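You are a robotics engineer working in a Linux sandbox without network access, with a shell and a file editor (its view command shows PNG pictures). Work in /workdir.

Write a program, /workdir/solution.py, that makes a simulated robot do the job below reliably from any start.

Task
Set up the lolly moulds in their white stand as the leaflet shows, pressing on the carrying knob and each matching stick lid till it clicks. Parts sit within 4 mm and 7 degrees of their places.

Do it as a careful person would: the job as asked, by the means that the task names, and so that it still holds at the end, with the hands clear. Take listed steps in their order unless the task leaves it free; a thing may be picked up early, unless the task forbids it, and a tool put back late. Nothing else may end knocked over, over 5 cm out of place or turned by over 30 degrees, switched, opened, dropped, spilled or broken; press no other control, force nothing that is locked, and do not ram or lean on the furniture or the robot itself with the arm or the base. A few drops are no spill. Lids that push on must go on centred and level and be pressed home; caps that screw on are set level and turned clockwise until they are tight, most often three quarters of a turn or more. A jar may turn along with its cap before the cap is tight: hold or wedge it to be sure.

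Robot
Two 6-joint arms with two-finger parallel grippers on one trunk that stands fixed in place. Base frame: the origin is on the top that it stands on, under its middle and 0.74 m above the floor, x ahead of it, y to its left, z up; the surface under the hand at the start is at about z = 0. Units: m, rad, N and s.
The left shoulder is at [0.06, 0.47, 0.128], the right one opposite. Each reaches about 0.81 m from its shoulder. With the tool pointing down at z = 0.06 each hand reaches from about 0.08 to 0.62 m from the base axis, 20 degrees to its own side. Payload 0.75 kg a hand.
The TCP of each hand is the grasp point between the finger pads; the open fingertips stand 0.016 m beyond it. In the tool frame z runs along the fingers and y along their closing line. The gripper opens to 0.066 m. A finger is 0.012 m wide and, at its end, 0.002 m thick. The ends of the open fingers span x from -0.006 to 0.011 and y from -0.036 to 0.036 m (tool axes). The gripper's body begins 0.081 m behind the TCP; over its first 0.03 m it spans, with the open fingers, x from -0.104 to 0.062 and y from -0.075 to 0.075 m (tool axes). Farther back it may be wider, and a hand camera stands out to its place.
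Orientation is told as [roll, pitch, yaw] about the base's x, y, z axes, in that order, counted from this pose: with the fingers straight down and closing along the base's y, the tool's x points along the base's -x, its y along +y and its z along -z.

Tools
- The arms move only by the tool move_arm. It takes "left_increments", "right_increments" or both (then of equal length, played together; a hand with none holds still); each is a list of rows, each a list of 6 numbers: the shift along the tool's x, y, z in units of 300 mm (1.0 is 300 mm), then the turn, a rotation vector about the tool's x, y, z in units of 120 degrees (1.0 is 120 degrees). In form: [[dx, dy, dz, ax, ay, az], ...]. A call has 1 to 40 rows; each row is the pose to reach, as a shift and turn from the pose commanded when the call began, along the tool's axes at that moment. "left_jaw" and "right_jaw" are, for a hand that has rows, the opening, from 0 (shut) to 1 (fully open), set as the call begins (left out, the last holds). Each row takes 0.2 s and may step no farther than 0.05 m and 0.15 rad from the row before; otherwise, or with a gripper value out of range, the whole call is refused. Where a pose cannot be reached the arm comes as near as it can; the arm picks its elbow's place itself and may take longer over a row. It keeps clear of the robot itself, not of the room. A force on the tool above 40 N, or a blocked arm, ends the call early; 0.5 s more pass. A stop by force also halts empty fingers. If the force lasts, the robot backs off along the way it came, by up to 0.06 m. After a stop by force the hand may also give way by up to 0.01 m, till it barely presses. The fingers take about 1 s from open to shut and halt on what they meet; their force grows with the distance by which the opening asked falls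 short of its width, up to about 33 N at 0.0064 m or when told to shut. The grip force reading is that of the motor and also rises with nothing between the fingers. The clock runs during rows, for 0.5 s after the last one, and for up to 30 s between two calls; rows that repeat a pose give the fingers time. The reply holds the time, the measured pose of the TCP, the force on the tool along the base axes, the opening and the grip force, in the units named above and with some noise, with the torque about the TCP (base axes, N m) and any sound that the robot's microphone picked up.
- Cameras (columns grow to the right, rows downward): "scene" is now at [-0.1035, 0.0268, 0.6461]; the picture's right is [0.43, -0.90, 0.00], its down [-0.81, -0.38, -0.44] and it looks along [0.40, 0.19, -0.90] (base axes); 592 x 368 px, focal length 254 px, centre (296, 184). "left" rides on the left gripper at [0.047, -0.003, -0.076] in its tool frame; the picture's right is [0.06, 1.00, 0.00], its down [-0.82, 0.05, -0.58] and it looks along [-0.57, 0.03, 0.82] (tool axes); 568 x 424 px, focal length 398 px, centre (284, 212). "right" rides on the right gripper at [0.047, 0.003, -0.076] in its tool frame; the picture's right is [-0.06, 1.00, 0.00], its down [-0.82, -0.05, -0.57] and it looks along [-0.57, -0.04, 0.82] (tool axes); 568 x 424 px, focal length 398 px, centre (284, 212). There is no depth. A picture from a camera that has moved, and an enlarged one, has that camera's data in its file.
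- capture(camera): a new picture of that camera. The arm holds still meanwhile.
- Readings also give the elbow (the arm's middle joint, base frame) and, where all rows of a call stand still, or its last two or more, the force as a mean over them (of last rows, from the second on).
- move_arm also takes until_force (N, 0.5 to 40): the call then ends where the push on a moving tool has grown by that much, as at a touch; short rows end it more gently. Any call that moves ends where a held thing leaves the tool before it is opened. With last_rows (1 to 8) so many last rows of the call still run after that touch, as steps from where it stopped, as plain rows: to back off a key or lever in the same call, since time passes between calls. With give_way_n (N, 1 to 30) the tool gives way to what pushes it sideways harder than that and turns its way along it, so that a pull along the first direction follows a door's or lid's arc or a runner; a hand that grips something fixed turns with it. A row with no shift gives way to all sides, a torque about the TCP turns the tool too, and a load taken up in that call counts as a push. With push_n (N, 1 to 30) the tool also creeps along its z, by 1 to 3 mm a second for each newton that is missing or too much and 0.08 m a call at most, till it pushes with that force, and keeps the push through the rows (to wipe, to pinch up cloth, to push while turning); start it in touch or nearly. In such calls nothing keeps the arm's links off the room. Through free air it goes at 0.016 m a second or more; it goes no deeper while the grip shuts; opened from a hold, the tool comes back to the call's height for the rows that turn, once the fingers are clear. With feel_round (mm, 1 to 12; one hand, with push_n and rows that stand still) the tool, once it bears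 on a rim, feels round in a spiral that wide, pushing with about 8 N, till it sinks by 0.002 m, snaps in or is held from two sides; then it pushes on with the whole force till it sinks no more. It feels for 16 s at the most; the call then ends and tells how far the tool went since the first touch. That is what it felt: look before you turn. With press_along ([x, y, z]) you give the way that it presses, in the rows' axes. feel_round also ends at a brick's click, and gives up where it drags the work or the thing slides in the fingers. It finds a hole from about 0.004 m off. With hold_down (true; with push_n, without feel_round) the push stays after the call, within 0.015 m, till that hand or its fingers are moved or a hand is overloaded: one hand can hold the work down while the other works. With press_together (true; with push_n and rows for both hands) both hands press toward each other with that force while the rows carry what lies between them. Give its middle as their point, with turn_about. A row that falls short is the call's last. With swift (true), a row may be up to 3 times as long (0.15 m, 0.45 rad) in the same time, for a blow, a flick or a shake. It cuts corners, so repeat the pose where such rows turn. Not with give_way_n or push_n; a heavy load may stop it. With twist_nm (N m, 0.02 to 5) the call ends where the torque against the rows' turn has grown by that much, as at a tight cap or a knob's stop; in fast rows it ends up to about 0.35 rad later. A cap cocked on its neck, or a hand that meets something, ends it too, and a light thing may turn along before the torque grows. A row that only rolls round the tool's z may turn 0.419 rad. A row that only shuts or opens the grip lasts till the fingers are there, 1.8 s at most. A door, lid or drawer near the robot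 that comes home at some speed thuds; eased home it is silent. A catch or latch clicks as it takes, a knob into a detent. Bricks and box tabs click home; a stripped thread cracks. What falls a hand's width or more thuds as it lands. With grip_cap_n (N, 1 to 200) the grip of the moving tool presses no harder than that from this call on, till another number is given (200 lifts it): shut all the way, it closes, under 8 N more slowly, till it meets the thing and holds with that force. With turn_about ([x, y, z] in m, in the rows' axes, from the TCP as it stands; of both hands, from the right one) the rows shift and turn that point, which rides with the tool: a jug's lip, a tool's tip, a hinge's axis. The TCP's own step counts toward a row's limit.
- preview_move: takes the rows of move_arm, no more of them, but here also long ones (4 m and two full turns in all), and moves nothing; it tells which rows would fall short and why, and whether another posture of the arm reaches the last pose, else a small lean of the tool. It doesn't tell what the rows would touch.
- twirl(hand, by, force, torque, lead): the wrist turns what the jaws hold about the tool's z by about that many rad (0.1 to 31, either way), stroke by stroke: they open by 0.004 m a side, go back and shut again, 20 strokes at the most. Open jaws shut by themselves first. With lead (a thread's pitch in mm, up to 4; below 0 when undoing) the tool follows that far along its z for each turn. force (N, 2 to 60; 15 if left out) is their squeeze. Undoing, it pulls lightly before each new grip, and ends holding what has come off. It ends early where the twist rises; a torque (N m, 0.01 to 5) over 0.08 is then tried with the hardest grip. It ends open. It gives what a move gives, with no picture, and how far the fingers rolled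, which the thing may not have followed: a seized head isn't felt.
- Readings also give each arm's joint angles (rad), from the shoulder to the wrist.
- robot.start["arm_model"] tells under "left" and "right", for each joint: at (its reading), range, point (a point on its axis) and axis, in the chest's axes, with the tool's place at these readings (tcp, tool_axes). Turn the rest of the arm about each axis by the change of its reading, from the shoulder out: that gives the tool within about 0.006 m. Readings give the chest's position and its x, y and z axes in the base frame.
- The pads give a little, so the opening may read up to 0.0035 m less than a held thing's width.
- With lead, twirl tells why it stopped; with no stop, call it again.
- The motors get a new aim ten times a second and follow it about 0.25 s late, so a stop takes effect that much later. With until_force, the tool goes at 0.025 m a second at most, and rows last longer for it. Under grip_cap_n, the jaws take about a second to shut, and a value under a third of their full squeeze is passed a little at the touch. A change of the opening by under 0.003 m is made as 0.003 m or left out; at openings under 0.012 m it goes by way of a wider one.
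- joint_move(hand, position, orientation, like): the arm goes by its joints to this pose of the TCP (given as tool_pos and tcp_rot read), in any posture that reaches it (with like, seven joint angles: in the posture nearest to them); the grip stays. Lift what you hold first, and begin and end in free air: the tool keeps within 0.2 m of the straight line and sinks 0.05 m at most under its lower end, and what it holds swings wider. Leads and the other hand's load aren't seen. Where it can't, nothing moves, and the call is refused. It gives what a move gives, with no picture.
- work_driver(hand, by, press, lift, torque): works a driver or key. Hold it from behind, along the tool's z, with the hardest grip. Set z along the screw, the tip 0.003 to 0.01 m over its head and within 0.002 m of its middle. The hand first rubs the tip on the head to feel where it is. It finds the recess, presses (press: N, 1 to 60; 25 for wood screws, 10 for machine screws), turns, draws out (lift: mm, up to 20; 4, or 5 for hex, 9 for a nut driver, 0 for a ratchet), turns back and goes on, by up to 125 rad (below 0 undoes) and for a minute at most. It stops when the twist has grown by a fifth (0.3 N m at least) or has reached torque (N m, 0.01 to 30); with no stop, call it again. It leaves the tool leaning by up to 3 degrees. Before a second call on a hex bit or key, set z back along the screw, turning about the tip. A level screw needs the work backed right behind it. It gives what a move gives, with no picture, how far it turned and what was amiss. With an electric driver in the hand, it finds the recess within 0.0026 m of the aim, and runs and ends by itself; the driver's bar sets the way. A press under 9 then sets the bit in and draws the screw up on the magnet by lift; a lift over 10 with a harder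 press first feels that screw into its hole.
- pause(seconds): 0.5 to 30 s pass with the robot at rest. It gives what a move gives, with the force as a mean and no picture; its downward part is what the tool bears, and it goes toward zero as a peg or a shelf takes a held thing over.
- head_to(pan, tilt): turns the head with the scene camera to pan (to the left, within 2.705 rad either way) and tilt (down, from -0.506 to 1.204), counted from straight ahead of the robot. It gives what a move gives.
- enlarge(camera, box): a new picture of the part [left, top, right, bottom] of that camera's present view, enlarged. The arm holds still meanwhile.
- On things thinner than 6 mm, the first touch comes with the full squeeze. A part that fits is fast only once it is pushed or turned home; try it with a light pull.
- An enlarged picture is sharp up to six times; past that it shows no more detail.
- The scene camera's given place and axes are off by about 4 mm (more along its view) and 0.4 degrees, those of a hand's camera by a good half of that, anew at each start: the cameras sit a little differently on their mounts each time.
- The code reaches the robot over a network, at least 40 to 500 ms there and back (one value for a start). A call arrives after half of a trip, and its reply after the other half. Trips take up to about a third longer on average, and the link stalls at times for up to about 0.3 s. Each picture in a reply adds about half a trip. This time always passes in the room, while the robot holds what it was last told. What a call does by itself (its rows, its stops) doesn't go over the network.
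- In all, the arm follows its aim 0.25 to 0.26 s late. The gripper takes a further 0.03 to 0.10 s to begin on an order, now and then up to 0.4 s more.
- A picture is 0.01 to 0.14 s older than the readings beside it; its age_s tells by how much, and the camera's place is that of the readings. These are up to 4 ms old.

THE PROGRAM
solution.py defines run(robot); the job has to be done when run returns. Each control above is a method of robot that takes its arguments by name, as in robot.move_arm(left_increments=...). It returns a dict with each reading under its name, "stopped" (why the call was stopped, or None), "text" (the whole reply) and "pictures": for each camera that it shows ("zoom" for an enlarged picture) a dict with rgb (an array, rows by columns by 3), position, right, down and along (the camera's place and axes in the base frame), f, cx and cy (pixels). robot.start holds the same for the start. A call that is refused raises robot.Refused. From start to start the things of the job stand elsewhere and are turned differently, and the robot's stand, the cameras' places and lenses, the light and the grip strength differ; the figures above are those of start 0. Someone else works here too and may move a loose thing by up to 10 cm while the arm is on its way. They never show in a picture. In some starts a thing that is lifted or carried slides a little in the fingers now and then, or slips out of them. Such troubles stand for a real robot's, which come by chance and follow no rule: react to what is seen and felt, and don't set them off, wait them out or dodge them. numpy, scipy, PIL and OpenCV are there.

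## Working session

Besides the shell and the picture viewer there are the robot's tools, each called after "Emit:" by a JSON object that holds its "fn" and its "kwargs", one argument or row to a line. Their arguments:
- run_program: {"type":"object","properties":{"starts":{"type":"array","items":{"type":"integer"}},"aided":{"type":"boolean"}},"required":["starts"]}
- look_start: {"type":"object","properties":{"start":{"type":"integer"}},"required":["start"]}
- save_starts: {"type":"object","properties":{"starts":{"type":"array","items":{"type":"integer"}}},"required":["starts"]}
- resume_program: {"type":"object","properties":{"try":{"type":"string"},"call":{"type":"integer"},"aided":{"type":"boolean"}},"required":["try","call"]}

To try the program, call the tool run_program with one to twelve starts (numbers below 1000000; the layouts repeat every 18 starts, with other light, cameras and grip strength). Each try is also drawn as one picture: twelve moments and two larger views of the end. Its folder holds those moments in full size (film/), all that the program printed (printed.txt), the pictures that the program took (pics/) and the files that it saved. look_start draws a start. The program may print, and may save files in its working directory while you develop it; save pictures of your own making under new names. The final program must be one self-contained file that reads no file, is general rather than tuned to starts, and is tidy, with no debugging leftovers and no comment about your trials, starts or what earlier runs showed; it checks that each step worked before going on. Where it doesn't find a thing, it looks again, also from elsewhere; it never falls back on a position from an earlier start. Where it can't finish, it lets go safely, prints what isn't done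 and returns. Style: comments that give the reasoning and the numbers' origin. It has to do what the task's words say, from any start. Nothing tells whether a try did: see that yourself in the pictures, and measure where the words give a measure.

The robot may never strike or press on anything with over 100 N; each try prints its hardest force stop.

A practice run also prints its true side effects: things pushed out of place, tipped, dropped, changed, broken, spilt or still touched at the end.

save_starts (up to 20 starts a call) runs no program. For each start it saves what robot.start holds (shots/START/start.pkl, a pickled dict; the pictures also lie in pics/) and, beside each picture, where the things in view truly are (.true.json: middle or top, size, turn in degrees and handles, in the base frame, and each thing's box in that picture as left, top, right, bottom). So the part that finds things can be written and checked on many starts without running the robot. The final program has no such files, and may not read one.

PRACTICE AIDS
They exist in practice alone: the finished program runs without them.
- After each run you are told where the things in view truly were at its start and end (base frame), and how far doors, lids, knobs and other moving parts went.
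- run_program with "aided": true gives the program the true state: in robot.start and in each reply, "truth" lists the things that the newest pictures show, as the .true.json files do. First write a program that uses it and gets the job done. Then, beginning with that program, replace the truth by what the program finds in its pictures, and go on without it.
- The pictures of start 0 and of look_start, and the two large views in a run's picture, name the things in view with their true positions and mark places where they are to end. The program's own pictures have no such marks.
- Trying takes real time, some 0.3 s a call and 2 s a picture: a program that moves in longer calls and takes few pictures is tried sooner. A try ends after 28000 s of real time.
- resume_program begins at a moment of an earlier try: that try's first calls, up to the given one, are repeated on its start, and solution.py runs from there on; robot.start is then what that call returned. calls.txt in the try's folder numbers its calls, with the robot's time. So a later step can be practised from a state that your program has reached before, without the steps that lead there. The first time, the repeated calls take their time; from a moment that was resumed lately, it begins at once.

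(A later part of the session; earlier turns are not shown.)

```bash
cd /workdir && cat src/p5_world.py
```

```text
# --------------------------------------------------------------------------------------
# Searching a picture for a part by its silhouette
# --------------------------------------------------------------------------------------

PITCH = 2 * MM  # the size of a pixel, at the part, in which silhouettes are compared


def covered(view, things, corner=(0, 0), size=None, scale=1.0):
    size = view.size if size is None else size
    mask = np.zeros((int(size[1]), int(size[0])), np.uint8)
    for thing in things:
        mask |= view.silhouette(thing.shape, thing.pose(), corner, size, scale)
    return mask


def grown(mask, pixels):
    return cv2.dilate(mask, np.ones((2 * pixels + 1,) * 2, np.uint8))


def surroundings(mask):
    """The band from 2 to 12 mm outside a silhouette."""
    return grown(mask, 6) - grown(mask, 1)


Support = collections.namedtuple("Support", "shown own mat around")


class Patch:
    """The picture round a point, at PITCH, as a map of where a colour speaks for a part (+1)
    and where the bare mat speaks against it (-1). What is covered or unseen says nothing."""

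    def __init__(self, view, colour, point, radius, covers):
        self.view, self.point = view, point
        self.scale = view.depth(point) / view.f / PITCH
        self.half = int(radius / PITCH)
        self.uv = view.project(point)
        self.corner = self.uv - self.half / self.scale
        self.size = (2 * self.half, 2 * self.half)
        grid = self.corner + (np.dstack(np.meshgrid(*[np.arange(2 * self.half)] * 2)) + 0.5) / self.scale
        own, mat = (sample(view.colour(name), grid) for name in (colour, "mat"))
        alike, unlike = (covered(view, [thing for thing in covers if (thing.colour == colour) == same],
                                 self.corner, self.size, self.scale) > 0 for same in (True, False))
        self.open = ((grid > 0) & (grid < view.size)).all(2) & ~alike & ~(unlike & (own < 0.5))
        self.own, self.mat = own * self.open, mat * self.open
        self.vote = 1.3 * self.own - 0.7 * self.mat - 0.3 * self.open.astype(np.float32)

    def support(self, shape, T):
        """The parts of the silhouette that show at all, that have the colour, and that are mat,
        and the part of its surroundings that has the colour too."""
        mask = self.view.silhouette(shape, T, self.corner, self.size, self.scale)
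        return Support(*(layer[where].sum() / max(where.sum(), 1) for layer, where in (
            (self.open, mask > 0), (self.own, mask > 0), (self.mat, mask > 0), (self.own, surroundings(mask) > 0))))

    def slide(self, shape, T):
        """The best place, on its level, for the shape turned as in T: score and pose."""
        mask = self.view.silhouette(shape, T, self.corner, self.size, self.scale)
        if not mask.any():
            return 0.0, T
        rim = surroundings(mask)
        x, y, w, h = cv2.boundingRect(rim | mask)
        inner, rim = (layer[y:y + h, x:x + w] / np.float32(max(layer.sum(), 1)) for layer in (mask, rim))
        # Where the colour runs on past the outline, the silhouette is only part of something.
        score = cv2.matchTemplate(self.vote, inner, cv2.TM_CCORR) - cv2.matchTemplate(self.own, rim, cv2.TM_CCORR)
        _, best, _, at = cv2.minMaxLoc(score)
        moved = self.view.on_level(self.uv + (np.array(at) - (x, y)) / self.scale, self.point[2])
        return best, shift(*(moved - self.point)) @ T


def candidates(view, shape, rests, colour, covers):
    """Rest poses whose silhouettes suit the picture, as (score, pose), best first. Silhouettes
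    change with the line of sight, so they are drawn anew for each cell that shows the colour."""
    cell = 0.06
    free = view.colour(colour) * (1 - grown(covered(view, [t for t in covers if t.colour == colour]), 2))
    rows, columns = np.nonzero(cv2.erode(free, np.ones((2, 2), np.uint8)) > 0.5)
    points = view.on_level(np.c_[columns, rows] + 0.5, 0.03)
    points = points[on_table(points)]
    cells, which = np.unique(np.round(points[:, :2] / cell), axis=0, return_inverse=True)
    found = []
    for k in range(len(cells)):
        inside = points[which.ravel() == k]
        if len(inside) * (view.depth(inside[0]) / view.f) ** 2 < (14 * MM) ** 2:
            continue
        patch = Patch(view, colour, inside.mean(0), shape.radius + 0.045, covers)
        if patch.mat.mean() < 0.1 or patch.own.sum() < 0.2 * (shape.radius / PITCH) ** 2:
            continue  # a wall or a leaflet, or too little of the colour
        trials = []
        for rest in rests:
            patch.point = view.on_level(patch.uv, carry(rest, shape.middle)[2])
            trials.append(patch.slide(shape, shift(*patch.point[:2], 0) @ rest))
        trials.sort(key=lambda trial: -trial[0])
        found += [(score, T) for score, T in trials[:8] if score > 0.25]
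    distinct = []
    for score, T in sorted(found, key=lambda trial: -trial[0]):
        if all(d > 0.012 or a > 25 * DEG for d, a in (apart(T, other) for _, other in distinct)):
            distinct.append((score, T))
    return distinct


# --------------------------------------------------------------------------------------
# The world: one Kalman filter over the joints' offsets, the cameras' mounts and the parts
# --------------------------------------------------------------------------------------

UNKNOWNS = 6 * 24  # two arms, three cameras, four fingers, the holder and fourteen parts


def lever(arm):
    """Takes a shift and turn at one point to those at a point that lies 'arm' from it."""
    return np.block([[np.eye(3), np.cross(arm, np.eye(3))], [np.zeros((3, 3)), np.eye(3)]])


def variance(place, angle, axes=np.eye(3)):
    """The covariance for these standard deviations (m, rad) along the given axes."""
    both = np.kron(np.eye(2), axes)
    return both @ np.diag(np.r_[np.broadcast_to(place, 3), np.broadcast_to(angle, 3)] ** 2) @ both.T


class Body:
    """Anything whose pose T, in the axes of its carrier, the filter estimates."""

    def __init__(self, world, T=LEVEL, carrier=None):
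        self.rows = slice(6 * len(world.bodies), 6 * len(world.bodies) + 6)
        self.T, self.carrier = T, carrier
        world.bodies.append(self)

    def pose(self):
        return self.T if self.carrier is None else self.carrier.pose() @ self.T

    def slope(self, point):
        """How each unknown shifts and turns the body, taken at a point that rides on it."""
        J, axes = np.zeros((6, UNKNOWNS)), np.eye(3)
        if self.carrier is not None:
            J, axes = self.carrier.slope(point), self.carrier.pose()[:3, :3]
        J[:, self.rows] = lever(point - self.pose()[:3, 3]) @ np.kron(np.eye(2), axes)
        return J

    def correct(self, step):
        self.T = nudged(self.T, step)


class Tool(Body):
    """The true tool: the joints stand where they read, plus offsets that stay all but constant."""

    def __init__(self, world, side):
        super().__init__(world)
        self.side, self.read, self.offset = side, np.zeros(6), np.zeros(6)

    def pose(self):
        return chain(self.side, self.read + self.offset)[0]

    def slope(self, point):
        J = np.zeros((6, UNKNOWNS))
        J[:, self.rows] = lever(point - self.pose()[:3, 3]) @ jacobian(self.side, self.read + self.offset)
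        return J

    def correct(self, step):
        self.offset = self.offset + step


class Thing(Body):
    """A part of the set, or a finger. T is None while its place isn't known."""

    def __init__(self, world, kind, colour, T=None, carrier=None):
        super().__init__(world, T, carrier)
        self.kind, self.shape, self.colour = kind, kind.shape, colour
        self.former = None  # its last known pose
        self.failed = []    # the (side, grip) of picks that went wrong

    def __str__(self):
        return f"{self.colour} {self.kind.name}"

    def middle(self):
        return carry(self.pose(), self.shape.middle)

    def placed(self):
        return self.T is not None and (not self.seated() or self.carrier.placed())

    def seated(self):
        return isinstance(self.carrier, Thing)

    def loose(self):
        return self.carrier is None and self.kind not in (stand_kind, holder_kind)

    def correct(self, step):
        if self.T is not None:
            super().correct(step)

    def play(self):
        """How far it may have been shifted unnoticed, in its carrier's axes."""
        if self.kind.name == "finger":
            return np.zeros((6, 6))
        if self.seated():
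            return variance(1.5 * MM, 2.5 * DEG)
        if self.carrier is not None:  # it can slide between the pads and swing about them
            L = lever(self.T[:3, 3])
            return L @ variance((4 * MM, 1 * MM, 4 * MM), (3 * DEG, 7 * DEG, 5 * DEG)) @ L.T
        rise, tilt = self.kind.slack
        return variance((5 * MM, 5 * MM, rise), (tilt, tilt, 6 * DEG))


class Limb:
    """A hand or forearm, as something that hides things from the other cameras."""

    colour = "black"

    def __init__(self, shape, T):
        self.shape, self.T = shape, T

    def pose(self):
        return self.T

    def middle(self):
        return carry(self.T, self.shape.middle)


def on_table(points):
    """The part of the top that the arms reach."""
    return (points[..., 0] > -0.06) & (points[..., 0] < 0.72) & (np.abs(points[..., 1]) < 0.68)


class World:
    def __init__(self, start):
        self.bodies, self.P = [], np.zeros((UNKNOWNS, UNKNOWNS))
        self.relief = Relief()
        self.tools, self.cameras, self.fingers, self.mounts = {}, {"scene": Body(self)}, {}, {}
        for side in SHOULDER:
            tool = self.tools[side] = Tool(self, side)
            self.mounts[side] = inv(read_pose(start, side)) @ camera_pose(start["pictures"][side])
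            self.cameras[side] = Body(self, self.mounts[side], tool)
            self.fingers[side] = {s: Thing(self, Kind("finger", FINGERS[s]), "black", LEVEL, tool)
                                  for s in (1, -1)}
        self.stand, self.knob = Thing(self, stand_kind, "white"), Thing(self, knob_kind, "white")
        self.holder = Thing(self, holder_kind, "wood")
        self.things = [self.stand, self.holder, self.knob] + [
            Thing(self, kind, colour) for kind in (mould_kind, lid_kind)
            for colour in ("teal", "yellow", "pink") for _ in range(2)]

    def doubt_all(self):
        """The errors that the robot's data give for its joints and cameras."""
        self.P[:] = 0
        for name, camera in self.cameras.items():
            size = 1.0 if name == "scene" else 0.6
            self.loosen(camera, size ** 2 * variance((4 * MM, 4 * MM, 6 * MM), 0.4 * DEG, camera.T[:3, :3]))
        for tool in self.tools.values():
            self.loosen(tool, np.diag(np.array([1, 1.5, 1.5, 2.5, 2.5, 3]) * DEG) ** 2)
        for thing in self.known():
            self.loosen(thing, thing.play() + variance((0.05, 0.05, 0), 0))

    def loosen(self, body, covariance):
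        self.P[body.rows, body.rows] += covariance

    def drift(self, side):
        """The offsets differ by about 0.05 degrees from posture to posture."""
        self.loosen(self.tools[side], np.eye(6) * (0.05 * DEG) ** 2)

    def put(self, thing, T, carrier=None, covariance=None):
        """Starts a thing's estimate afresh at T (base frame; None if it is lost)."""
        thing.former = thing.pose() if thing.placed() else thing.former
        thing.T, thing.carrier = T if carrier is None else inv(carrier.pose()) @ T, carrier
        self.P[thing.rows] = self.P[:, thing.rows] = 0
        self.loosen(thing, thing.play() if covariance is None else covariance)

    def known(self):
        return [thing for thing in self.things if thing.placed()]

    def enter(self, view):
        """Puts the arm of a hand's camera where it stood for this view, and the view where it truly was."""
        if view.name in self.tools:
            self.tools[view.name].read = view.read
            self.set_gap(view.name, view.gap)
        view.T = self.cameras[view.name].pose()

    def set_gap(self, side, gap):
        for s, finger in self.fingers[side].items():
            finger.T = shift(0, s * gap / 2, 0)

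    def covers(self, view, thing=None, point=None):
        """What may hide the thing at the point (or anything) in this view."""
        others = self.known()
        for side, tool in self.tools.items():
            if side == view.name:
                others += self.fingers[side].values()
            elif view.live:
                q = tool.read + tool.offset
                T, points, _ = chain(side, q)
                others += [Limb(hand_shape(round(2 * self.fingers[side][1].T[1, 3], 3)), T),
                           Limb(FOREARM_SHAPE, pose(about_z(q[0]) @ about_y(q[1] + q[2]), points[2]))]
        if thing is None:
            return others
        way, reach = unit(point - view.eye), thing.shape.radius + 0.01
        return [other for other in others if other is not thing
                and np.linalg.norm(np.cross(other.middle() - view.eye, way)) < other.shape.radius + reach]

    def support(self, view, thing, T):
        """As Patch.support, for the thing at T."""
        middle = carry(T, thing.shape.middle)
        if view.depth(middle) < 0.03:
            return Support(0, 0, 0, 0)
        covers = [other for other in self.covers(view, thing, middle)
                  if other.colour != thing.colour or view.depth(other.middle()) < view.depth(middle) + 0.02]
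        return Patch(view, thing.colour, middle, 1.4 * thing.shape.radius, covers).support(thing.shape, T)

    def sight(self, view, thing):
        """Measures a known thing in a view and corrects everything by it. Gives the fit, or
        None if too little of the thing was found there."""
        T, middle = thing.pose(), thing.middle()
        if not view.shows(middle, -60):
            return None
        H = thing.slope(T[:3, 3]) - self.cameras[view.name].slope(T[:3, 3])
        # Even a perfect fit errs by a third of a pixel, and by what the shape leaves out. In
        # the thing's apparent size, that is an error of depth.
        sideways, ray = 0.15 * MM + 0.3 * view.depth(middle) / view.f, middle - view.eye
        floor = variance(sideways, sideways / thing.shape.radius)
        floor[:3, :3] += np.outer(ray, ray) * (2 * sideways / thing.shape.radius) ** 2
        tight = H @ self.P @ H.T + floor
        loose = tight + H[:, thing.rows] @ thing.play() @ H[:, thing.rows].T
        covers = self.covers(view, thing, middle)
        start, across = T, view.T[:3, :2]
        doubt = np.sqrt(np.trace(across.T @ tight[:3, :3] @ across))
        if doubt > 5 * MM and thing.carrier is None and (view.live or view.name in self.tools):
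            patch = Patch(view, thing.colour, middle, thing.shape.radius + 0.015 + 2.5 * doubt, covers)
            start = patch.slide(thing.shape, T)[1]
        found = fit(view, thing.shape, start, thing.colour, np.linalg.inv(loose), covers, about=T)
        shown, own, mat, _ = self.support(view, thing, found.T)
        if found.seen < 0.04 or found.share < 0.45 or mat > 0.2 * shown or own < 0.4 * shown:
            return None

        # The fit was free to follow a thing that had shifted. If it agrees with the filter
        # (chi-square with six degrees of freedom), the thing is taken to have stayed.
        evidence = (np.linalg.inv(loose) + found.info) @ between(T, found.T)
        after = {stayed: np.linalg.inv(np.linalg.inv(S) + found.info)
                 for stayed, S in ((True, tight), (False, loose))}
        stayed = bool(evidence @ (after[False] - after[True]) @ evidence < 30)
        if not stayed:
            # It may also have strayed to a neighbour's edges, so a shift has to explain clearly more.
            held = fit(view, thing.shape, T, thing.colour, np.linalg.inv(tight), covers)
            if held.share > found.share - 0.12:
                found, stayed = held, True
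                evidence = (np.linalg.inv(tight) + found.info) @ between(T, found.T)
                after[True] = np.linalg.inv(np.linalg.inv(tight) + found.info)
            else:
                self.loosen(thing, thing.play())
        before = tight if stayed else loose
        gain = self.P @ H.T @ np.linalg.inv(before)
        step = gain @ after[stayed] @ evidence
        self.P -= gain @ (before - after[stayed]) @ gain.T
        for body in self.bodies:
            body.correct(step[body.rows])
        view.T = self.cameras[view.name].pose()
        found.stayed = stayed
        return found

    def observe(self, view, things):
        """Sights the things, those first that show best, and gives the fits by thing."""
        self.enter(view)
        order = sorted(things, key=lambda thing: (thing.seated(), np.linalg.norm(
            view.project(thing.middle()) - view.size * (0.5, 0.3)) / thing.shape.radius))
        fits = {thing: self.sight(view, thing) for thing in order}
        return {thing: found for thing, found in fits.items() if found}

    def refutes(self, view, thing):
        """Does the view show the bare mat where the thing should be?"""
        shown, own, mat, _ = self.support(view, thing, thing.pose())
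        return mat > 0.12 and mat > 0.35 * shown and mat > own

    def regain(self, views, thing):
        """Seeks a held part that has slid or swung between the pads, in views from different
        sides, since glare or a finger can mislead in any one. True if it has moved."""
        tool, votes, covers = thing.carrier.pose(), {}, {}
        for view in views:
            self.enter(view)
            covers[view] = self.covers(view, thing, thing.middle())
            patch = Patch(view, thing.colour, thing.middle(), thing.shape.radius + 0.035, covers[view])
            votes[patch] = 2 * patch.own - patch.open

        def agreement(T):
            """The area (m2) of the silhouettes that has the part's colour, less that which hasn't."""
            return sum((vote * patch.view.silhouette(thing.shape, T, patch.corner, patch.size, patch.scale)).sum()
                       for patch, vote in votes.items()) * PITCH ** 2

        def fitted(T):
            fits = []
            for view in views:
                fits.append(fit(view, thing.shape, T, thing.colour, prior + sum(f.info for f in fits), covers[view]))
                T = fits[-1].T
            share = np.average([f.share for f in fits], weights=[0.01 + f.seen / max(f.share, 0.1) for f in fits])
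            return share + agreement(T) / area, share, T

        trials = [tool @ shift(x, 0, z) @ turn(Y, swing * DEG) @ thing.T @ turn(Z, roll * DEG)
                  for x, z in box((-8, 0, 8), (-14, -7, 0, 7, 14), [0])[:, :2] * MM for swing in range(-48, 49, 8)
                  for roll in ((0, -24, 24) if thing.kind is lid_kind else (0,))]
        trials.sort(key=agreement)
        area, axes = max(agreement(trials[-1]), (15 * MM) ** 2), np.kron(np.eye(2), tool[:3, :3])
        prior = np.linalg.inv(axes @ thing.play() @ axes.T + variance(1 * MM, 1 * DEG))
        present, *fits = [fitted(T) for T in [thing.pose()] + trials[-6:]]
        score, share, T = max(fits, key=lambda found: found[0])
        _, share, T = present if score < present[0] + 0.1 else (score, share, T)
        distance, angle = apart(T, thing.pose())
        if share < 0.55 or distance < 3 * MM and angle < 5 * DEG:
            return False
        self.put(thing, T, thing.carrier)
        for view in views:
            self.observe(view, [thing])
        return True

    def search(self, view, others=(), rare=False):
        """Looks in a view for the things whose places aren't known. The other views must
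        not refute a find; that rules out the pictures of parts on the leaflet."""
        self.enter(view)
        for (kind, colour), alike in itertools.groupby(self.things, lambda t: (t.kind, t.colour)):
            lost = [thing for thing in alike if thing.T is None]
            if not lost:
                continue
            finds, thing, prior = [], lost[0], np.linalg.inv(lost[0].play())
            rests = kind.rests + (kind.rare_rests if rare else [])
            for _, T in candidates(view, kind.shape, rests, colour, self.covers(view))[:10]:
                if thing is self.stand and thing.former is not None and T[:3, 0] @ thing.former[:3, 0] < 0:
                    T = T @ turn(Z, np.pi)
                thing.T = T  # for the moment, so that what it carries counts as cover
                found = fit(view, kind.shape, T, colour, prior, self.covers(view, thing, thing.middle()))
                shown, own, mat, around = self.support(view, thing, found.T)
                thing.T = None
                if (found.share > 0.55 and shown > 0.4 and own > 0.6 * shown and mat < 0.12 * shown
                        and around < (0.18 if kind is knob_kind else 0.4)):
                    finds.append(found)
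            for found in sorted(finds, key=lambda f: -f.share * f.seen):
                if lost and self.plausible(lost[0], found.T, view, others):
                    self.put(lost.pop(0), found.T)

    def plausible(self, thing, T, view, others):
        inner = carry(T, np.array([corners.mean(0) for corners in thing.shape.corners]))
        if any(other.shape.distance(carry(inv(other.pose()), inner)).min() < 1 * MM
               for other in self.known() if other is not self.holder):
            return False
        if any(LEAFLET.blocks(carry(inv(L), view.eye), carry(inv(L), inner)).all() for L in self.relief.leaflets):
            return False
        against = False
        for other in others:
            self.enter(other)
            shown, own, mat, _ = self.support(other, thing, T)
            against |= mat > 0.15 and mat > 0.4 * shown
        self.enter(view)
        return not against

    def calibrate(self, views):
        """The filter is linearised where it stands, at first some degrees off, so the survey
        is gone through twice."""
        for _ in range(2):
            self.doubt_all()
            for view in views:
                if view.name in self.tools:
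                    self.drift(view.name)
                    self.observe(view, self.fingers[view.name].values())
                self.observe(view, self.known())
```

```bash
cd /workdir && cat src/p6_space.py
```

```text
# --------------------------------------------------------------------------------------
# Free space: the known things by their shapes, all else by a relief carved from pictures
# --------------------------------------------------------------------------------------

def find_leaflets(view, covers):
    """The poses of the folded leaflets. A leaflet is where paper hides the mat, so its outline
    is tried all over the back of the top, in a small copy of the picture, and then fitted."""
    scale = 0.25
    grid = (np.dstack(np.meshgrid(*[np.arange(n) for n in (view.size * scale).astype(int)])) + 0.5) / scale
    floor = view.on_level(grid, 0.0)
    counts = (floor[..., 0] < 0.68) & (floor[..., 1] < 0.65) & (covered(view, covers, scale=scale, size=grid.shape[1::-1]) == 0)
    vote = (sample(view.colour("white"), grid) - 2 * sample(view.colour("mat"), grid)) * counts
    corners = np.vstack(LEAFLET.corners)

    def outline(x, y, yaw):
        uv = view.project(corners @ about_z(yaw).T + (x, y, 0)) * scale - 0.5
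        hull = cv2.convexHull((uv * 16).astype(np.int32))
        return cv2.fillConvexPoly(np.zeros(vote.shape, np.uint8), hull, 1, shift=4)

    def score(place):
        return cv2.sumElems(cv2.bitwise_and(vote, vote, mask=outline(*place)))[0]

    found = []
    for _ in range(2):
        best = max(itertools.product(np.arange(0.45, 0.76, 0.03), np.arange(-0.9, 0.6, 0.04),
                                     np.arange(-40, 41, 20) * DEG), key=score)
        for step in (0.03, 0.02, 0.01, 0.01, 0.005, 0.003):
            best = max(best + box(*[(-step, 0, step)] * 3) * (1, 1, 5), key=score)
        if score(best) * (view.depth(np.r_[best[:2], 0]) / view.f / scale) ** 2 < 0.1 ** 2:
            break
        vote *= 1 - grown(outline(*best), 2)
        T = shift(*best[:2], 0) @ turn(Z, best[2])
        prior = np.linalg.inv(variance((5 * MM, 5 * MM, 0.1 * MM), (0.1 * DEG, 0.1 * DEG, 2 * DEG)))
        found.append(fit(view, LEAFLET, T, "white", prior, covers).T)
    return found


def find_walls(view):
    """How far the mat runs ahead and to the left: walls stand along those two edges."""
    rows, columns = np.nonzero(cv2.erode(view.colour("mat"), np.ones((3, 3), np.uint8)) > 0.5)
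    x, y, _ = view.on_level(np.c_[columns, rows] + 0.5, 0.0).T
    edges = []
    for along in (x[y > 0.25], y[x > 0.2]):
        counts, limits = np.histogram(along, np.arange(0.4, 0.9, 0.005))
        edges.append(limits[1:][counts > 0.2 * counts.max()].max())
    return edges


class Relief:
    """Heights of all that the filter doesn't follow: leaflets, the other set, the arms' feet. A
    spot counts as built over up to the lowest point above it through which the mat was seen."""

    CELL, CORNER, CELLS = 4 * MM, np.array([-0.44, -0.76]), (296, 380)
    TALLEST = 0.27  # the leaflets are the tallest things on the top
    RADII = np.array([0, 4, 8, 12, 20, 28, 40, 52]) * MM

    def __init__(self):
        self.carved = np.full(self.CELLS, self.TALLEST, np.float32)
        self.leaflets, self.walls, self.heights = [], None, None

    def cell_of(self, points):
        return ((points[..., :2] - self.CORNER) / self.CELL).astype(int).clip(0, np.array(self.CELLS) - 1)

    def carve(self, view, things):
        open_ = (view.colour("mat") > 0.5).astype(np.uint8)
        for thing in things:
            own = (view.colour(thing.colour) > 0.5).astype(np.uint8)
            open_ |= grown(covered(view, [thing]), 4) & grown(own, 6)
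        open_ = 1 - grown(1 - open_, 2)  # stray pixels must not bore holes
        camera = np.array([[view.f, 0, view.centre[0] - 0.5], [0, view.f, view.centre[1] - 0.5], [0, 0, 1]])
        for z in np.arange(0, min(self.TALLEST, view.eye[2] - 0.03), 0.006):
            origin = np.r_[self.CORNER + self.CELL / 2, z] - view.eye
            warp = camera @ view.T[:3, :3].T @ np.c_[self.CELL * Y, self.CELL * X, origin]
            seen = cv2.warpPerspective(open_, warp, self.CELLS[::-1], flags=cv2.WARP_INVERSE_MAP)
            self.carved[(seen > 0) & (self.carved > z)] = z
        for thing in things:
            footprint = np.zeros(self.CELLS, np.uint8)
            for corners in thing.shape.corners if thing.carrier is None else ():
                cells = self.cell_of(carry(thing.pose(), corners))[:, ::-1].astype(np.int32)
                cv2.fillConvexPoly(footprint, cv2.convexHull(cells), 1)
            self.carved[grown(footprint, 1) > 0] = 0
        self.heights = None

    def build(self):
        """The heights, widened by each of the RADII."""
        height = cv2.morphologyEx(self.carved, cv2.MORPH_OPEN, np.ones((3, 3), np.uint8))
        x, y = (self.CORNER[k] + (np.indices(self.CELLS)[k] + 0.5) * self.CELL for k in (0, 1))
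        for T in self.leaflets:  # the mat shows under them, so carving can't tell their height
            u, v, _ = carry(inv(T), np.dstack([x, y, 0 * x])).transpose(2, 0, 1)
            under = (np.abs(u) < LEAFLET.half[0] + 0.015) & (np.abs(v) < LEAFLET.half[1] + 4 * MM)
            height[under] = np.interp(u + 3 * MM, *(LEAFLET_SECTION.T * MM))[under]
        for shoulder in SHOULDER.values():  # an arm hides the mat round its own foot
            away = np.hypot(x - shoulder[0], y - shoulder[1])
            height = np.where(away < 0.06, 0.16, np.where(away < 0.2, np.minimum(height, 0.025), height))
        height[np.hypot(x + 0.05, y) < 0.03] = 2  # the head's pole
        height[(x > self.walls[0]) | (y > self.walls[1]) | (y < -0.74)] = 2
        height[height <= 0] = -1
        discs = [cv2.getStructuringElement(cv2.MORPH_ELLIPSE, (2 * round(r / self.CELL) + 1,) * 2)
                 for r in self.RADII]
        self.heights = np.dstack([cv2.dilate(height, disc) + r / 2 for disc, r in zip(discs, self.RADII)])

    def clearance(self, points):
        if self.heights is None:
            self.build()
        i, j = self.cell_of(points).T
        clear = (points[:, 2:] > self.heights[i, j]).all(0).sum()
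        return self.RADII[clear - 1] + self.CELL / 2 if clear else -self.CELL


ROOMY = 20 * MM        # more clearance than this is of no further worth
LINK_RADIUS, CORNER_RADIUS = 35 * MM, 48 * MM


def clearance(world, points, ignore=(), radius=0.0):
    """How far balls round the points keep from everything that isn't ignored."""
    least = min(world.relief.clearance(points), ROOMY + radius)
    low, high = points.min(0) - least, points.max(0) + least
    for thing in world.known():
        if thing not in ignore:
            T = thing.pose()
            middle = carry(T, thing.shape.middle)
            if np.linalg.norm(middle - middle.clip(low, high)) < thing.shape.radius:
                least = thing.shape.clearance(T, points, least)
    return least - radius


def arm_clearance(world, side, q, gap, ignore=()):
    tool, (shoulder, _, elbow, wrist, _, _), _ = chain(side, q)
    points = carry(tool, hand_points(round(gap, 3)))
    # The upper arm is shaped like an L, and its corner is what comes near the wall.
    corner = shoulder + about_z(q[0]) @ about_y(q[1]) @ (UPPER_ARM * Z)
    # Fingertips have to go close to the top, whose height is well known: that gap counts threefold.
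    return min(clearance(world, points, ignore), 3 * points[:, 2].min(),
               clearance(world, np.linspace(elbow, wrist, 10), ignore, LINK_RADIUS),
               world.relief.walls[1] - corner[1] - CORNER_RADIUS)


def reach(side, T):
    """The angles for a tool pose, if they leave room for the joints' offsets and for corrections."""
    q = solve_arm(side, T)
    if q is None or q[2] < 0.55 or q[4] < 0.2 or (q < LOWEST + 0.12).any() or (q > HIGHEST - 0.12).any():
        return None
    return q


def straight(side, A, B, step=0.02):
    """The angles along a straight way from tool pose A (left out) to B, or None."""
    move = between(A, B)
    count = int(max(np.linalg.norm(move[:3]) / step, np.linalg.norm(move[3:]) / (4 * step))) + 1
    way = [reach(side, nudged(A, move * k / count)) for k in range(count + 1)]
    if any(q is None for q in way) or np.abs(np.diff(way, axis=0)).max() > 1.0:
        return None
    return way[1:]


def drawn_in(q):
    """The arm held high and close, clear of all on the top, facing the way that it does in q."""
    return np.array([q[0], -0.15, 1.25, 0, np.pi - 1.1, q[5]])


def raised(side, q):
    T = chain(side, q)[0]
    inward = unit((SHOULDER[side] - T[:3, 3]) * (1, 1, 0))
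    ways = (reach(side, shift(*(0.07 * Z + back * inward)) @ T) for back in (0, 0.03, 0.06))
    return next((way for way in ways if way is not None and np.abs(way - q).max() < 1), q)


def route(world, side, start, goal, gap):
    """Joint waypoints from start to goal: the shortest of a few ways that keeps the arm and
    what it holds clear, or else the one that keeps clearest."""
    held = [thing for thing in world.known() if thing.carrier is world.tools[side]]
    load = np.vstack([carry(thing.T, thing.kind.skin) for thing in held] + [np.zeros((1, 3))])
    other = world.tools[OTHER[side]].pose()

    def free(q):
        T = chain(side, q)[0]
        return min(arm_clearance(world, side, q, gap, held), clearance(world, carry(T, load), held),
                   hand_shape(FULL_GAP).clearance(other, carry(T, np.vstack([load, hand_points(FULL_GAP)])), ROOMY))

    def leg(a, b):
        count = int(max(apart(chain(side, a)[0], chain(side, b)[0])[0] / 0.025, np.abs(b - a).max() / 0.12)) + 1
        return min(free(a + (b - a) * k / count) for k in range(1, count + 1))

    wanted = min(ROOMY, free(start), free(goal)) - 1 * MM
    up_a, up_b, in_a, in_b = raised(side, start), raised(side, goal), drawn_in(start), drawn_in(goal)
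    best = None
    for vias in ([], [up_b], [up_a], [up_a, up_b], [in_b, up_b], [up_a, in_a], [in_a, in_b],
                 [up_a, in_a, in_b, up_b]):
        way = [start] + vias + [goal]
        room = min(leg(a, b) for a, b in zip(way, way[1:]))
        if best is None or room > best[0]:
            best = room, way[1:]
        if room >= wanted:
            break
    return best[1]


def vantages(world, side, point, distance, yaw=None, margin=ROOMY):
    """Angles from which the hand's camera sees the point above its fingers, the best first:
    nearly from above, and turned by about this yaw."""
    outward = np.arctan2(*(point - SHOULDER[side])[1::-1])
    camera, found = world.cameras[side].T, []
    ray = camera[:3, :3] @ unit(np.array([0, -0.2, 1]))
    for turned, tilt in itertools.product(np.arange(-150, 151, 30) * DEG, np.array([-20, 0, 20, 40]) * DEG):
        R = about_z(outward) @ about_y(-tilt) @ about_z(turned) @ TOOL_DOWN
        q = reach(side, pose(R, point - R @ (camera[:3, 3] + distance * ray)))
        slant = angle_between(R @ ray, -Z)
        if q is not None and slant < 55 * DEG:
            found.append((slant + (0.1 * abs(turned) if yaw is None else abs(turned - yaw)), q))
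    for _, q in sorted(found, key=lambda pair: pair[0]):
        if arm_clearance(world, side, q, FULL_GAP) >= margin:
            yield q
```

```bash
cd /workdir && cat src/p7_plan.py
```

```text
# --------------------------------------------------------------------------------------
# Planning: which hand takes a part where, whether it changes hands, and how it goes in
# --------------------------------------------------------------------------------------

LEAST_ROOM = 2 * MM
LOOK_BACKS = (0.09, 0.06)  # how far back along the fingers a pick begins; the second if reach is short
HAND_BACK = 0.07           # the same for a handover


class Grip:
    """G: the tool's pose in the part's axes. width: of the part between the pads. final: the
    fingers hold the part's upper end, so that it can go in. point: the place between the pads."""

    def __init__(self, G, width, cost=0.0, final=False, point=None):
        self.G, self.width, self.cost, self.final, self.point = G, width, cost, final, point

    def gap(self, spare=24 * MM):
        return round(min(self.width + spare, FULL_GAP), 3)


def grips_at(point, closing, width, depth, slants, cost=0.0, final=False, approach=-Z):
    """Grips on a point of a part (mm), with the fingertips reaching depth past it. A slant is
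    an angle about the closing line, counted from the given approach."""
    found, point = [], np.array(point) * MM
    for slant, flip in itertools.product(slants, (1, -1)):
        z = turn(closing, slant * DEG)[:3, :3] @ approach
        R = np.c_[np.cross(flip * closing, z), flip * closing, z]
        # The middle of the pads lies 2 mm off the tool's axis, towards the camera.
        G = pose(R, point - R @ (2 * MM, 0, FINGERTIP - depth * MM))
        skew = abs((slant + 45) % 90 - 45)
        found.append(Grip(G, width * MM, cost + skew / 45, final and abs(slant) <= 45, point))
    return found


ALONG = range(-45, 46, 15)
ACROSS = [sign * 90 + slant for sign in (1, -1) for slant in ALONG]
ENDWISE = np.arange(-5, 6) * 22.5
GRIPS = {
    lid_kind: grips_at((0, 0, 19), X, 11.4, 12, ALONG, final=True)                 # the handle's faces
    + grips_at((0, 0, 24), Y, 19.5, 12, ALONG, 0.6, final=True)                    # its edges
    + grips_at((0, 0, 26), Y, 20, 6, ACROSS, 0.6) + grips_at((0, 0, 26), Y, 20, 2, ACROSS, 1.2)
    + grips_at((0, 0, -27), Y, 10.6, 10, ACROSS) + grips_at((0, 0, -42), Y, 10.6, 10, ACROSS, 0.5)
    + grips_at((0, 18, -1.7), Z, 10.5, 3, ENDWISE, 0.8, approach=-Y)               # plate and plug, at either end
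    + grips_at((0, -18, -1.7), Z, 10.5, 3, ENDWISE, 0.8, approach=Y)
    + grips_at((0, 0, 1.7), Y, 54, 9, (-105, -90, -75, 75, 90, 105), 1.5),         # the plate from end to end
    mould_kind: sum((grips_at((0, y, 77), X, 24, 12, ALONG, abs(y) / 30, final=True) for y in (0, -9, 9)), [])
    + grips_at((0, 0, 77), Y, 48, 12, ALONG, 0.4, final=True)
    + grips_at((0, 0, 25), X, 21.5, 12, ACROSS, 0.5) + grips_at((0, 0, 25), Y, 46, 6, ACROSS, 0.5)
    + grips_at((0, 0, 60), X, 23, 12, ACROSS, 0.8) + grips_at((0, 0, 60), Y, 47, 6, ACROSS, 0.8),
    knob_kind: grips_at((0, 0, 92), Y, 28, 10, ALONG, final=True)                  # the head
    + sum((grips_at((0, 0, z), Y, width, depth, ACROSS, cost + (9 - depth) / 5) for depth in (9, 4)
           for z, width, cost in ((38, 18.5, 0), (24, 19.5, 0.4), (54, 17.5, 0.4), (68, 16.7, 0.8))), []),
}


def spins(part):
    """The turns about its own axis that leave a part looking the same."""
    return [turn(Z, angle) for angle in np.arange(0, 2 * np.pi, np.pi / (6 if part.kind is knob_kind else 1))]


def strain(q):
    """The cost of a posture: a stretched arm sags and sticks most, and limits leave no room."""
    return 3 * max(0, 0.95 - q[2]) + 2 * max(0, abs(q[5]) - 2.6) + 0.2 * abs(q[3])


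def tightness(room):
    return 5 * max(0, 1 - room / (12 * MM)) ** 2


def back(T, distance):
    return T @ shift(0, 0, -distance)


class Step:
    """One step of a plan: the hand 'side' picks, takes over or puts in, with this grip."""

    def __init__(self, action, side, grip, cost, **details):
        self.action, self.side, self.grip, self.cost = action, side, grip, cost
        self.__dict__.update(details)


def way_out(world, part, side, T, gap, far):
    """Tool poses that lead the part from the grasp T to free air, or None. A standing part
    rises straight; one that lies under something is first drawn out sideways."""
    held, stands = carry(inv(T) @ part.pose(), part.kind.skin), part.pose()[2, 2] > 0.8
    if stands:
        sunk = part.kind is lid_kind or part.pose()[2, 3] > FLOOR_Z / 2
        ways, far, ignore = [[shift(0, 0, 0.075 if sunk else 0.03) @ T]], 0.04, (part, world.holder, world.stand)
    else:
        ways = [[]] + [[nudged(T, np.r_[out * np.cos(a), out * np.sin(a), rise, 0, 0, yaw * DEG])]
                       for out, yaw in ((0.012, 0), (0.025, 0), (0.012, 30), (0.012, -30), (0.04, 0), (0.025, 30),
                                        (0.025, -30), (0.06, 0), (0.02, 60), (0.02, -60))
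                       for rise in (0.01, 0.025) for a in np.arange(8) * np.pi / 4]
        ignore = (part,)
    least = min(clearance(world, carry(T, held), ignore) - 1 * MM, 2 * MM)
    for way in ways:
        way = way + [back((way or [T])[-1], far)]
        legs = [straight(side, A, B, 0.012) for A, B in zip([T] + way, way)]
        if all(legs):
            stops = sum(legs, [])
            if (all(clearance(world, carry(chain(side, q)[0], held), ignore) > least for q in stops)
                    and all(arm_clearance(world, side, q, gap, (part,)) > LEAST_ROOM / 2 for q in stops[::2])):
                return way
    return None


def pick_choices(part):
    """Picks that an arm can reach, unchecked. The hand may lean a little from square to a
    lying part, which then rolls to suit the pads."""
    P = part.pose()
    lies = P[2, 2] < 0.8
    turned = [LEVEL]
    if part.kind is knob_kind:
        turned = [turn(Z, np.arctan2(P[2, 1], P[2, 0]))] if lies else spins(part)
    for grip, spin in itertools.product(GRIPS[part.kind], turned):
        pivot = Y if abs(grip.G[2, 1]) > 0.5 else Z
        for lean in (0, -12, 12, -24, 24, -36, 36) if lies and grip.width < 0.03 else (0,):
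            G = spin @ shift(*grip.point) @ turn(pivot, lean * DEG) @ shift(*-grip.point) @ grip.G
            slant = np.arccos(np.clip(-P[2] @ G[:, 2], -1, 1))
            for side in SHOULDER if slant < 62 * DEG else ():
                q = reach(side, P @ G)
                if q is not None:
                    lean_cost = abs(lean) / (40 if part.kind is knob_kind else 15)
                    yield Step("pick", side, grip, grip.cost + strain(q) + slant + lean_cost, G=G)


def check_pick(world, part, step):
    """Adds the cost of the surroundings to a pick; False if they rule it out."""
    T, best = part.pose() @ step.G, None
    for spare, cost in ((24 * MM, 0), (14 * MM, 0.7)):
        gap = step.grip.gap(spare)
        room = arm_clearance(world, step.side, reach(step.side, T), gap, (part,))
        if room < LEAST_ROOM or part.shape.clearance(part.pose(), carry(T, hand_points(gap)), ROOMY) < LEAST_ROOM:
            continue
        for far in LOOK_BACKS:
            way = straight(step.side, T, back(T, far), 0.023)
            rooms = [arm_clearance(world, step.side, q, gap, (part,)) for q in way] if way else [0]
            if min(rooms) > LEAST_ROOM and rooms[-1] > 3 * LEAST_ROOM:
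                option = cost + tightness(min(room, *rooms)) + 20 * (LOOK_BACKS[0] - far), gap, far
                best = min(best or option, option)
                break
        if best and best[0] < 0.7:
            break
    if best is None:
        return False
    cost, step.gap, step.far = best
    step.out = way_out(world, part, step.side, T, step.grip.width, step.far)
    step.cost += cost + 0.5 * len(step.out or ())
    return step.out is not None


# How far above its seat a part hovers with its lower end 15 to 25 mm over the opening.
HOVER = {knob_kind: 0.035, mould_kind: 0.064, lid_kind: 0.072}


def put_in(world, part, side, grip, seat):
    """The best way to put the part in with this grip, or None."""
    best = None
    for spin in spins(part) if grip.final else ():
        # Beside the knob there may be no room to follow a mould right down; it then slides the rest.
        for short in (0, 0.012, 0.024) if part.kind is mould_kind else (0,):
            T = shift(0, 0, short) @ seat @ spin @ grip.G
            q = reach(side, T)
            if q is None or (best and strain(q) + 100 * short >= best.cost - grip.cost):
                continue
            ways = [straight(side, T, shift(0, 0, HOVER[part.kind] - short) @ T), straight(side, T, back(T, 0.06))]
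            if None in ways:
                continue
            room = min(arm_clearance(world, side, p, grip.gap(14 * MM), (part,)) for p in [q] + sum(ways, []))
            cost = grip.cost + strain(ways[0][-1]) + 100 * short + tightness(room) + angle_between(T[:3, 2], -Z)
            if room > 1.5 * LEAST_ROOM and (best is None or cost < best.cost):
                best = Step("put", side, grip, cost, spin=spin, short=short)
    return best


def hands_clear(giver, taker):
    """Can the taker come in and the giver leave, the part being where both grips have it?"""
    for a, b in ((giver, taker), (taker, giver)):
        shape, points = hand_shape(a.gap()), hand_points(b.gap())
        if any(shape.clearance(a.G, carry(back(b.G, away), points), ROOMY) < 8 * MM for away in (0, 0.03, HAND_BACK)):
            return False
    return True


def meeting(world, part, side, giver, taker):
    """The best pose of the part for the hand 'side' to take it over, with its cost, or None.
    The two hands come down on it from their own sides, about equally steeply."""
    grips = {side: taker, OTHER[side]: giver}
    left, right = grips["left"].G[:3, 2], grips["right"].G[:3, 2]
    if not 55 * DEG < angle_between(left, right) < 150 * DEG or not hands_clear(giver, taker):
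        return None
    down, across = unit(left + right), unit(right - left)
    level = pose(np.array([np.cross(across, -down), across, -down]))
    middle = (giver.G[:3, 3] + taker.G[:3, 3]) / 2
    options = []
    for (x, z), pitch, yaw in itertools.product(((0.27, 0.19), (0.2, 0.19), (0.27, 0.25)), (0, -20, 20), (0, 20, -20)):
        P = shift(x, 0, z) @ turn(Z, yaw * DEG) @ turn(Y, pitch * DEG) @ level @ shift(*-middle)
        qs = {hand: reach(hand, P @ grips[hand].G) for hand in grips}
        if all(q is not None for q in qs.values()):
            options.append((sum(map(strain, qs.values())) + z + (abs(pitch) + abs(yaw)) / 100, P, qs))
    for cost, P, qs in sorted(options, key=lambda option: option[0]):
        ways = {hand: straight(hand, P @ grip.G, back(P @ grip.G, HAND_BACK)) for hand, grip in grips.items()}
        if (all(ways.values()) and clearance(world, carry(P, part.kind.skin), (part,)) >= ROOMY
                and all(arm_clearance(world, hand, q, FULL_GAP, (part,)) > 0.015
                        for hand in grips for q in (qs[hand], ways[hand][-1]))):
            return cost, P
    return None


HANDOVER_COST, LAYING_COST = 3.0, 12.0


def endings_for(world, part, seat):
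    return {(side, grip): put_in(world, part, side, grip, seat) for side in SHOULDER for grip in GRIPS[part.kind]}


def plan(world, part, seat, endings, held=None):
    """The cheapest steps from where the part lies, or from held = (side, grip), to its seat or,
    failing that, to a free spot; None if it can't be taken. It is an A* search in which the
    dear checks are made last."""
    if held:
        endings = {**endings, held: put_in(world, part, *held, seat)}
    cheapest = {side: min((step.cost for step in endings.values() if step and step.side == side), default=np.inf)
                for side in SHOULDER}
    queue, count, done = [], itertools.count(), set()

    def offer(spent, steps, checked):
        last = steps[-1]
        ending = endings.get((last.side, last.grip))
        to_come = 0 if last.action in ("put", "lay") else min(
            ending.cost if ending else np.inf, HANDOVER_COST + cheapest[OTHER[last.side]],
            2 * HANDOVER_COST + cheapest[last.side], LAYING_COST)
        heapq.heappush(queue, (spent + last.cost + to_come, next(count), spent, steps, checked))

    for step in [Step("hold", *held, 0)] if held else pick_choices(part):
        # Grips like one that has failed on this part are tried last.
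        step.cost += sum(3.0 for side, grip in part.failed if side == step.side and not held
                         and np.allclose(grip.point, step.grip.point) and apart(grip.G, step.grip.G)[1] < 20 * DEG)
        offer(0, [step], step.action == "hold")
    while queue:
        _, _, spent, steps, checked = heapq.heappop(queue)
        last = steps[-1]
        if last.action in ("put", "lay"):
            return steps
        if (last.side, last.grip) in done:
            continue
        if not checked:
            if last.action == "pick":
                checked = check_pick(world, part, last)
            elif found := meeting(world, part, last.side, steps[-2].grip, last.turned):
                checked, last.cost, last.place = True, last.cost + found[0], found[1]
            if checked:
                offer(spent, steps, True)
            continue
        done.add((last.side, last.grip))
        spent += last.cost
        offer(spent, steps + [endings.get((last.side, last.grip)) or Step("lay", last.side, last.grip, LAYING_COST)], True)
        side = OTHER[last.side]
        for grip in GRIPS[part.kind] if len(steps) < 3 and min(cheapest.values()) < np.inf else ():
            if ((endings.get((side, grip)) or len(steps) == 1 and grip.cost < 1.6) and (side, grip) not in done
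                    and np.linalg.norm(grip.G[:3, 3] - last.grip.G[:3, 3]) > 0.015):
                for spin in spins(part)[::2 if part.kind is knob_kind else 1]:
                    turned = Grip(spin @ grip.G, grip.width)
                    offer(spent, steps + [Step("take", side, grip, HANDOVER_COST + grip.cost, turned=turned)], False)
    return None


def laying(world, part, side):
    """A tool pose in which the held part can be let go on an open spot that both hands reach,
    as nearly at rest as its grip allows; None if there is none."""
    def crowding(spot):
        free = [clearance(world, ring(radius, 0.02, 12) + spot, (part,), 0.015) > 0 for radius in np.arange(1, 6) * 0.025]
        return np.linalg.norm(spot - (0.26, -0.05, 0)) / 0.1 - (free + [False]).index(False)

    gap = round(min(2 * world.fingers[side][1].T[1, 3] + 14 * MM, FULL_GAP), 3)
    options = []
    spots = sorted(box(np.arange(0.1, 0.5, 0.03), np.arange(-0.3, 0.42, 0.03), [0]), key=crowding)
    for rank, spot in enumerate(spots[:60]):
        for rest, spin in itertools.product((part.kind.rests + part.kind.rare_rests)[::2], spins(part)):
            T = shift(*spot) @ rest @ spin @ inv(part.T)
            slant = np.arccos(np.clip(-T[2, 2], -1, 1))
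            if slant < 62 * DEG:
                drop = max(2 * MM, 4 * MM - carry(T, hand_points(gap))[:, 2].min())
                options.append((0.05 * rank + slant + 100 * drop, shift(0, 0, drop) @ T))
    for _, T in sorted(options, key=lambda option: option[0]):
        way = straight(side, back(T, LOOK_BACKS[1]), T)
        if way and all(arm_clearance(world, side, q, gap, (part,)) > 3 * LEAST_ROOM and clearance(
                world, carry(chain(side, q)[0] @ part.T, part.kind.skin), (part,)) > 0.01 for q in way):
            return T
    return None


# --------------------------------------------------------------------------------------
# The leaflet, and carrying the stand to where the hands have room
# --------------------------------------------------------------------------------------

class Seat:
    """A place to fill: T in the axes of the stand or, for a lid, of the mould in the seat below."""

    def __init__(self, stand, kind, colour, T, below=None):
        self.stand, self.kind, self.colour, self.T, self.below = stand, kind, colour, T, below
        self.part, self.endings, self.tries = None, {}, 0

    def __str__(self):
        return f"{self.colour} {self.kind.name}"

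    def suits(self, part):
        return (part.kind, part.colour) == (self.kind, self.colour)

    def base(self):
        return self.below.part if self.below and self.below.part else self.stand

    def pose(self):
        return self.base().pose() @ (self.below.T if self.below and not self.below.part else LEVEL) @ self.T

    def level(self, height=0.0):
        """The upright pose at a height over the seat."""
        return shift(*self.pose()[:3, 3] + height * Z) @ turn(Z, yaw_of(self.pose()))

    def height(self, part):
        return part.pose()[2, 3] - self.pose()[2, 3]


def leaflet_steps(stand):
    """The knob, the moulds of each row, the lids of each row. Seen from above, the colours run
    teal, yellow, pink in one row and back in the other, so either row may count as the first:
    the one farther from the left arm does, and each row is filled from its far end."""
    def nearness(seat):
        return -np.linalg.norm(seat.pose()[:3, 3] - SHOULDER["left"])

    rows = sorted((sorted((Seat(stand, mould_kind, colour, shift(50 * MM * column * row, 43 * MM * row, FLOOR_Z))
                           for column, colour in zip((-1, 0, 1), ("teal", "yellow", "pink"))), key=nearness)
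                   for row in (1, -1)), key=lambda seats: sum(map(nearness, seats)))
    lids = [[Seat(stand, lid_kind, seat.colour, shift(0, 0, MOULD_H), seat) for seat in seats] for seats in rows]
    return [[Seat(stand, knob_kind, "white", shift(0, 0, DECK_Z))]] + rows + lids


def carrying(world, move):
    """The step that carries the stand by its knob, just off the mat, by the shift 'move', or None."""
    knob, best = world.knob, None
    load = [thing for thing in world.known() if thing is world.stand or thing.seated()]
    points = np.vstack([carry(thing.pose(), thing.kind.skin) for thing in load])
    least = min(clearance(world, points, load) - 1 * MM, 6 * MM)
    if any(clearance(world, points + move * k, load) < least for k in np.linspace(0, 1, 2 + int(np.linalg.norm(move) / 0.008))[1:]):
        return None
    for side, grip, spin in itertools.product(SHOULDER, GRIPS[knob_kind], spins(knob)):
        T = knob.pose() @ spin @ grip.G
        way = straight(side, T, shift(*move) @ T, 0.03) if grip.final else None
        if way and (best is None or grip.cost + strain(way[0]) < best.cost):
            ends = [straight(side, A, back(A, LOOK_BACKS[1]), 0.03) for A in (T, shift(*move) @ T)]
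            if all(ends):
                gap = grip.gap(14 * MM)
                room = min([arm_clearance(world, side, q, gap, (knob,)) for q in [reach(side, T)] + ends[0]]
                           + [arm_clearance(world, side, q, gap, load) for q in way + ends[1]])
                cost = grip.cost + strain(way[0]) + tightness(room)
                if room > LEAST_ROOM and (best is None or cost < best.cost):
                    best = Step("carry", side, grip, cost, G=spin @ grip.G, gap=gap, move=move)
    return best


def better_places(world, seats, wanted=()):
    """Shifts of the stand as (gain, shift), best first. An upright hand is at ease from 0.30 to
    0.50 m from its shoulder; and loose parts, the wanted ones most, need 0.1 m of room."""
    places, S = np.array([seat.pose()[:2, 3] for seat in seats]), world.stand.pose()
    loose = [thing for thing in world.known() if thing.loose()]
    middles = np.array([thing.middle() for thing in loose]).reshape(-1, 3) * (1, 1, 0) + (0, 0, DECK_Z)
    weights = np.array([6.0 if thing in wanted else 1.0 for thing in loose])

    def unease(move):
        away = np.array([np.linalg.norm(places + move[:2] - shoulder[:2], axis=1) for shoulder in SHOULDER.values()])
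        stretch = np.maximum(np.abs(away - 0.4) - 0.1, 0).min(0) / 0.04
        crowd = np.maximum(0, 1 - STAND.distance(carry(inv(S), middles - move)) / 0.1)
        return (stretch ** 2).max() + weights @ crowd ** 2 + np.linalg.norm(move) / 0.08

    steps = np.arange(-0.12, 0.121, 0.02)
    return sorted(((unease(np.zeros(3)) - unease(move), move) for move in box(steps, steps, [0])
                   if 0.025 < np.linalg.norm(move) < 0.125), key=lambda option: -option[0])
```

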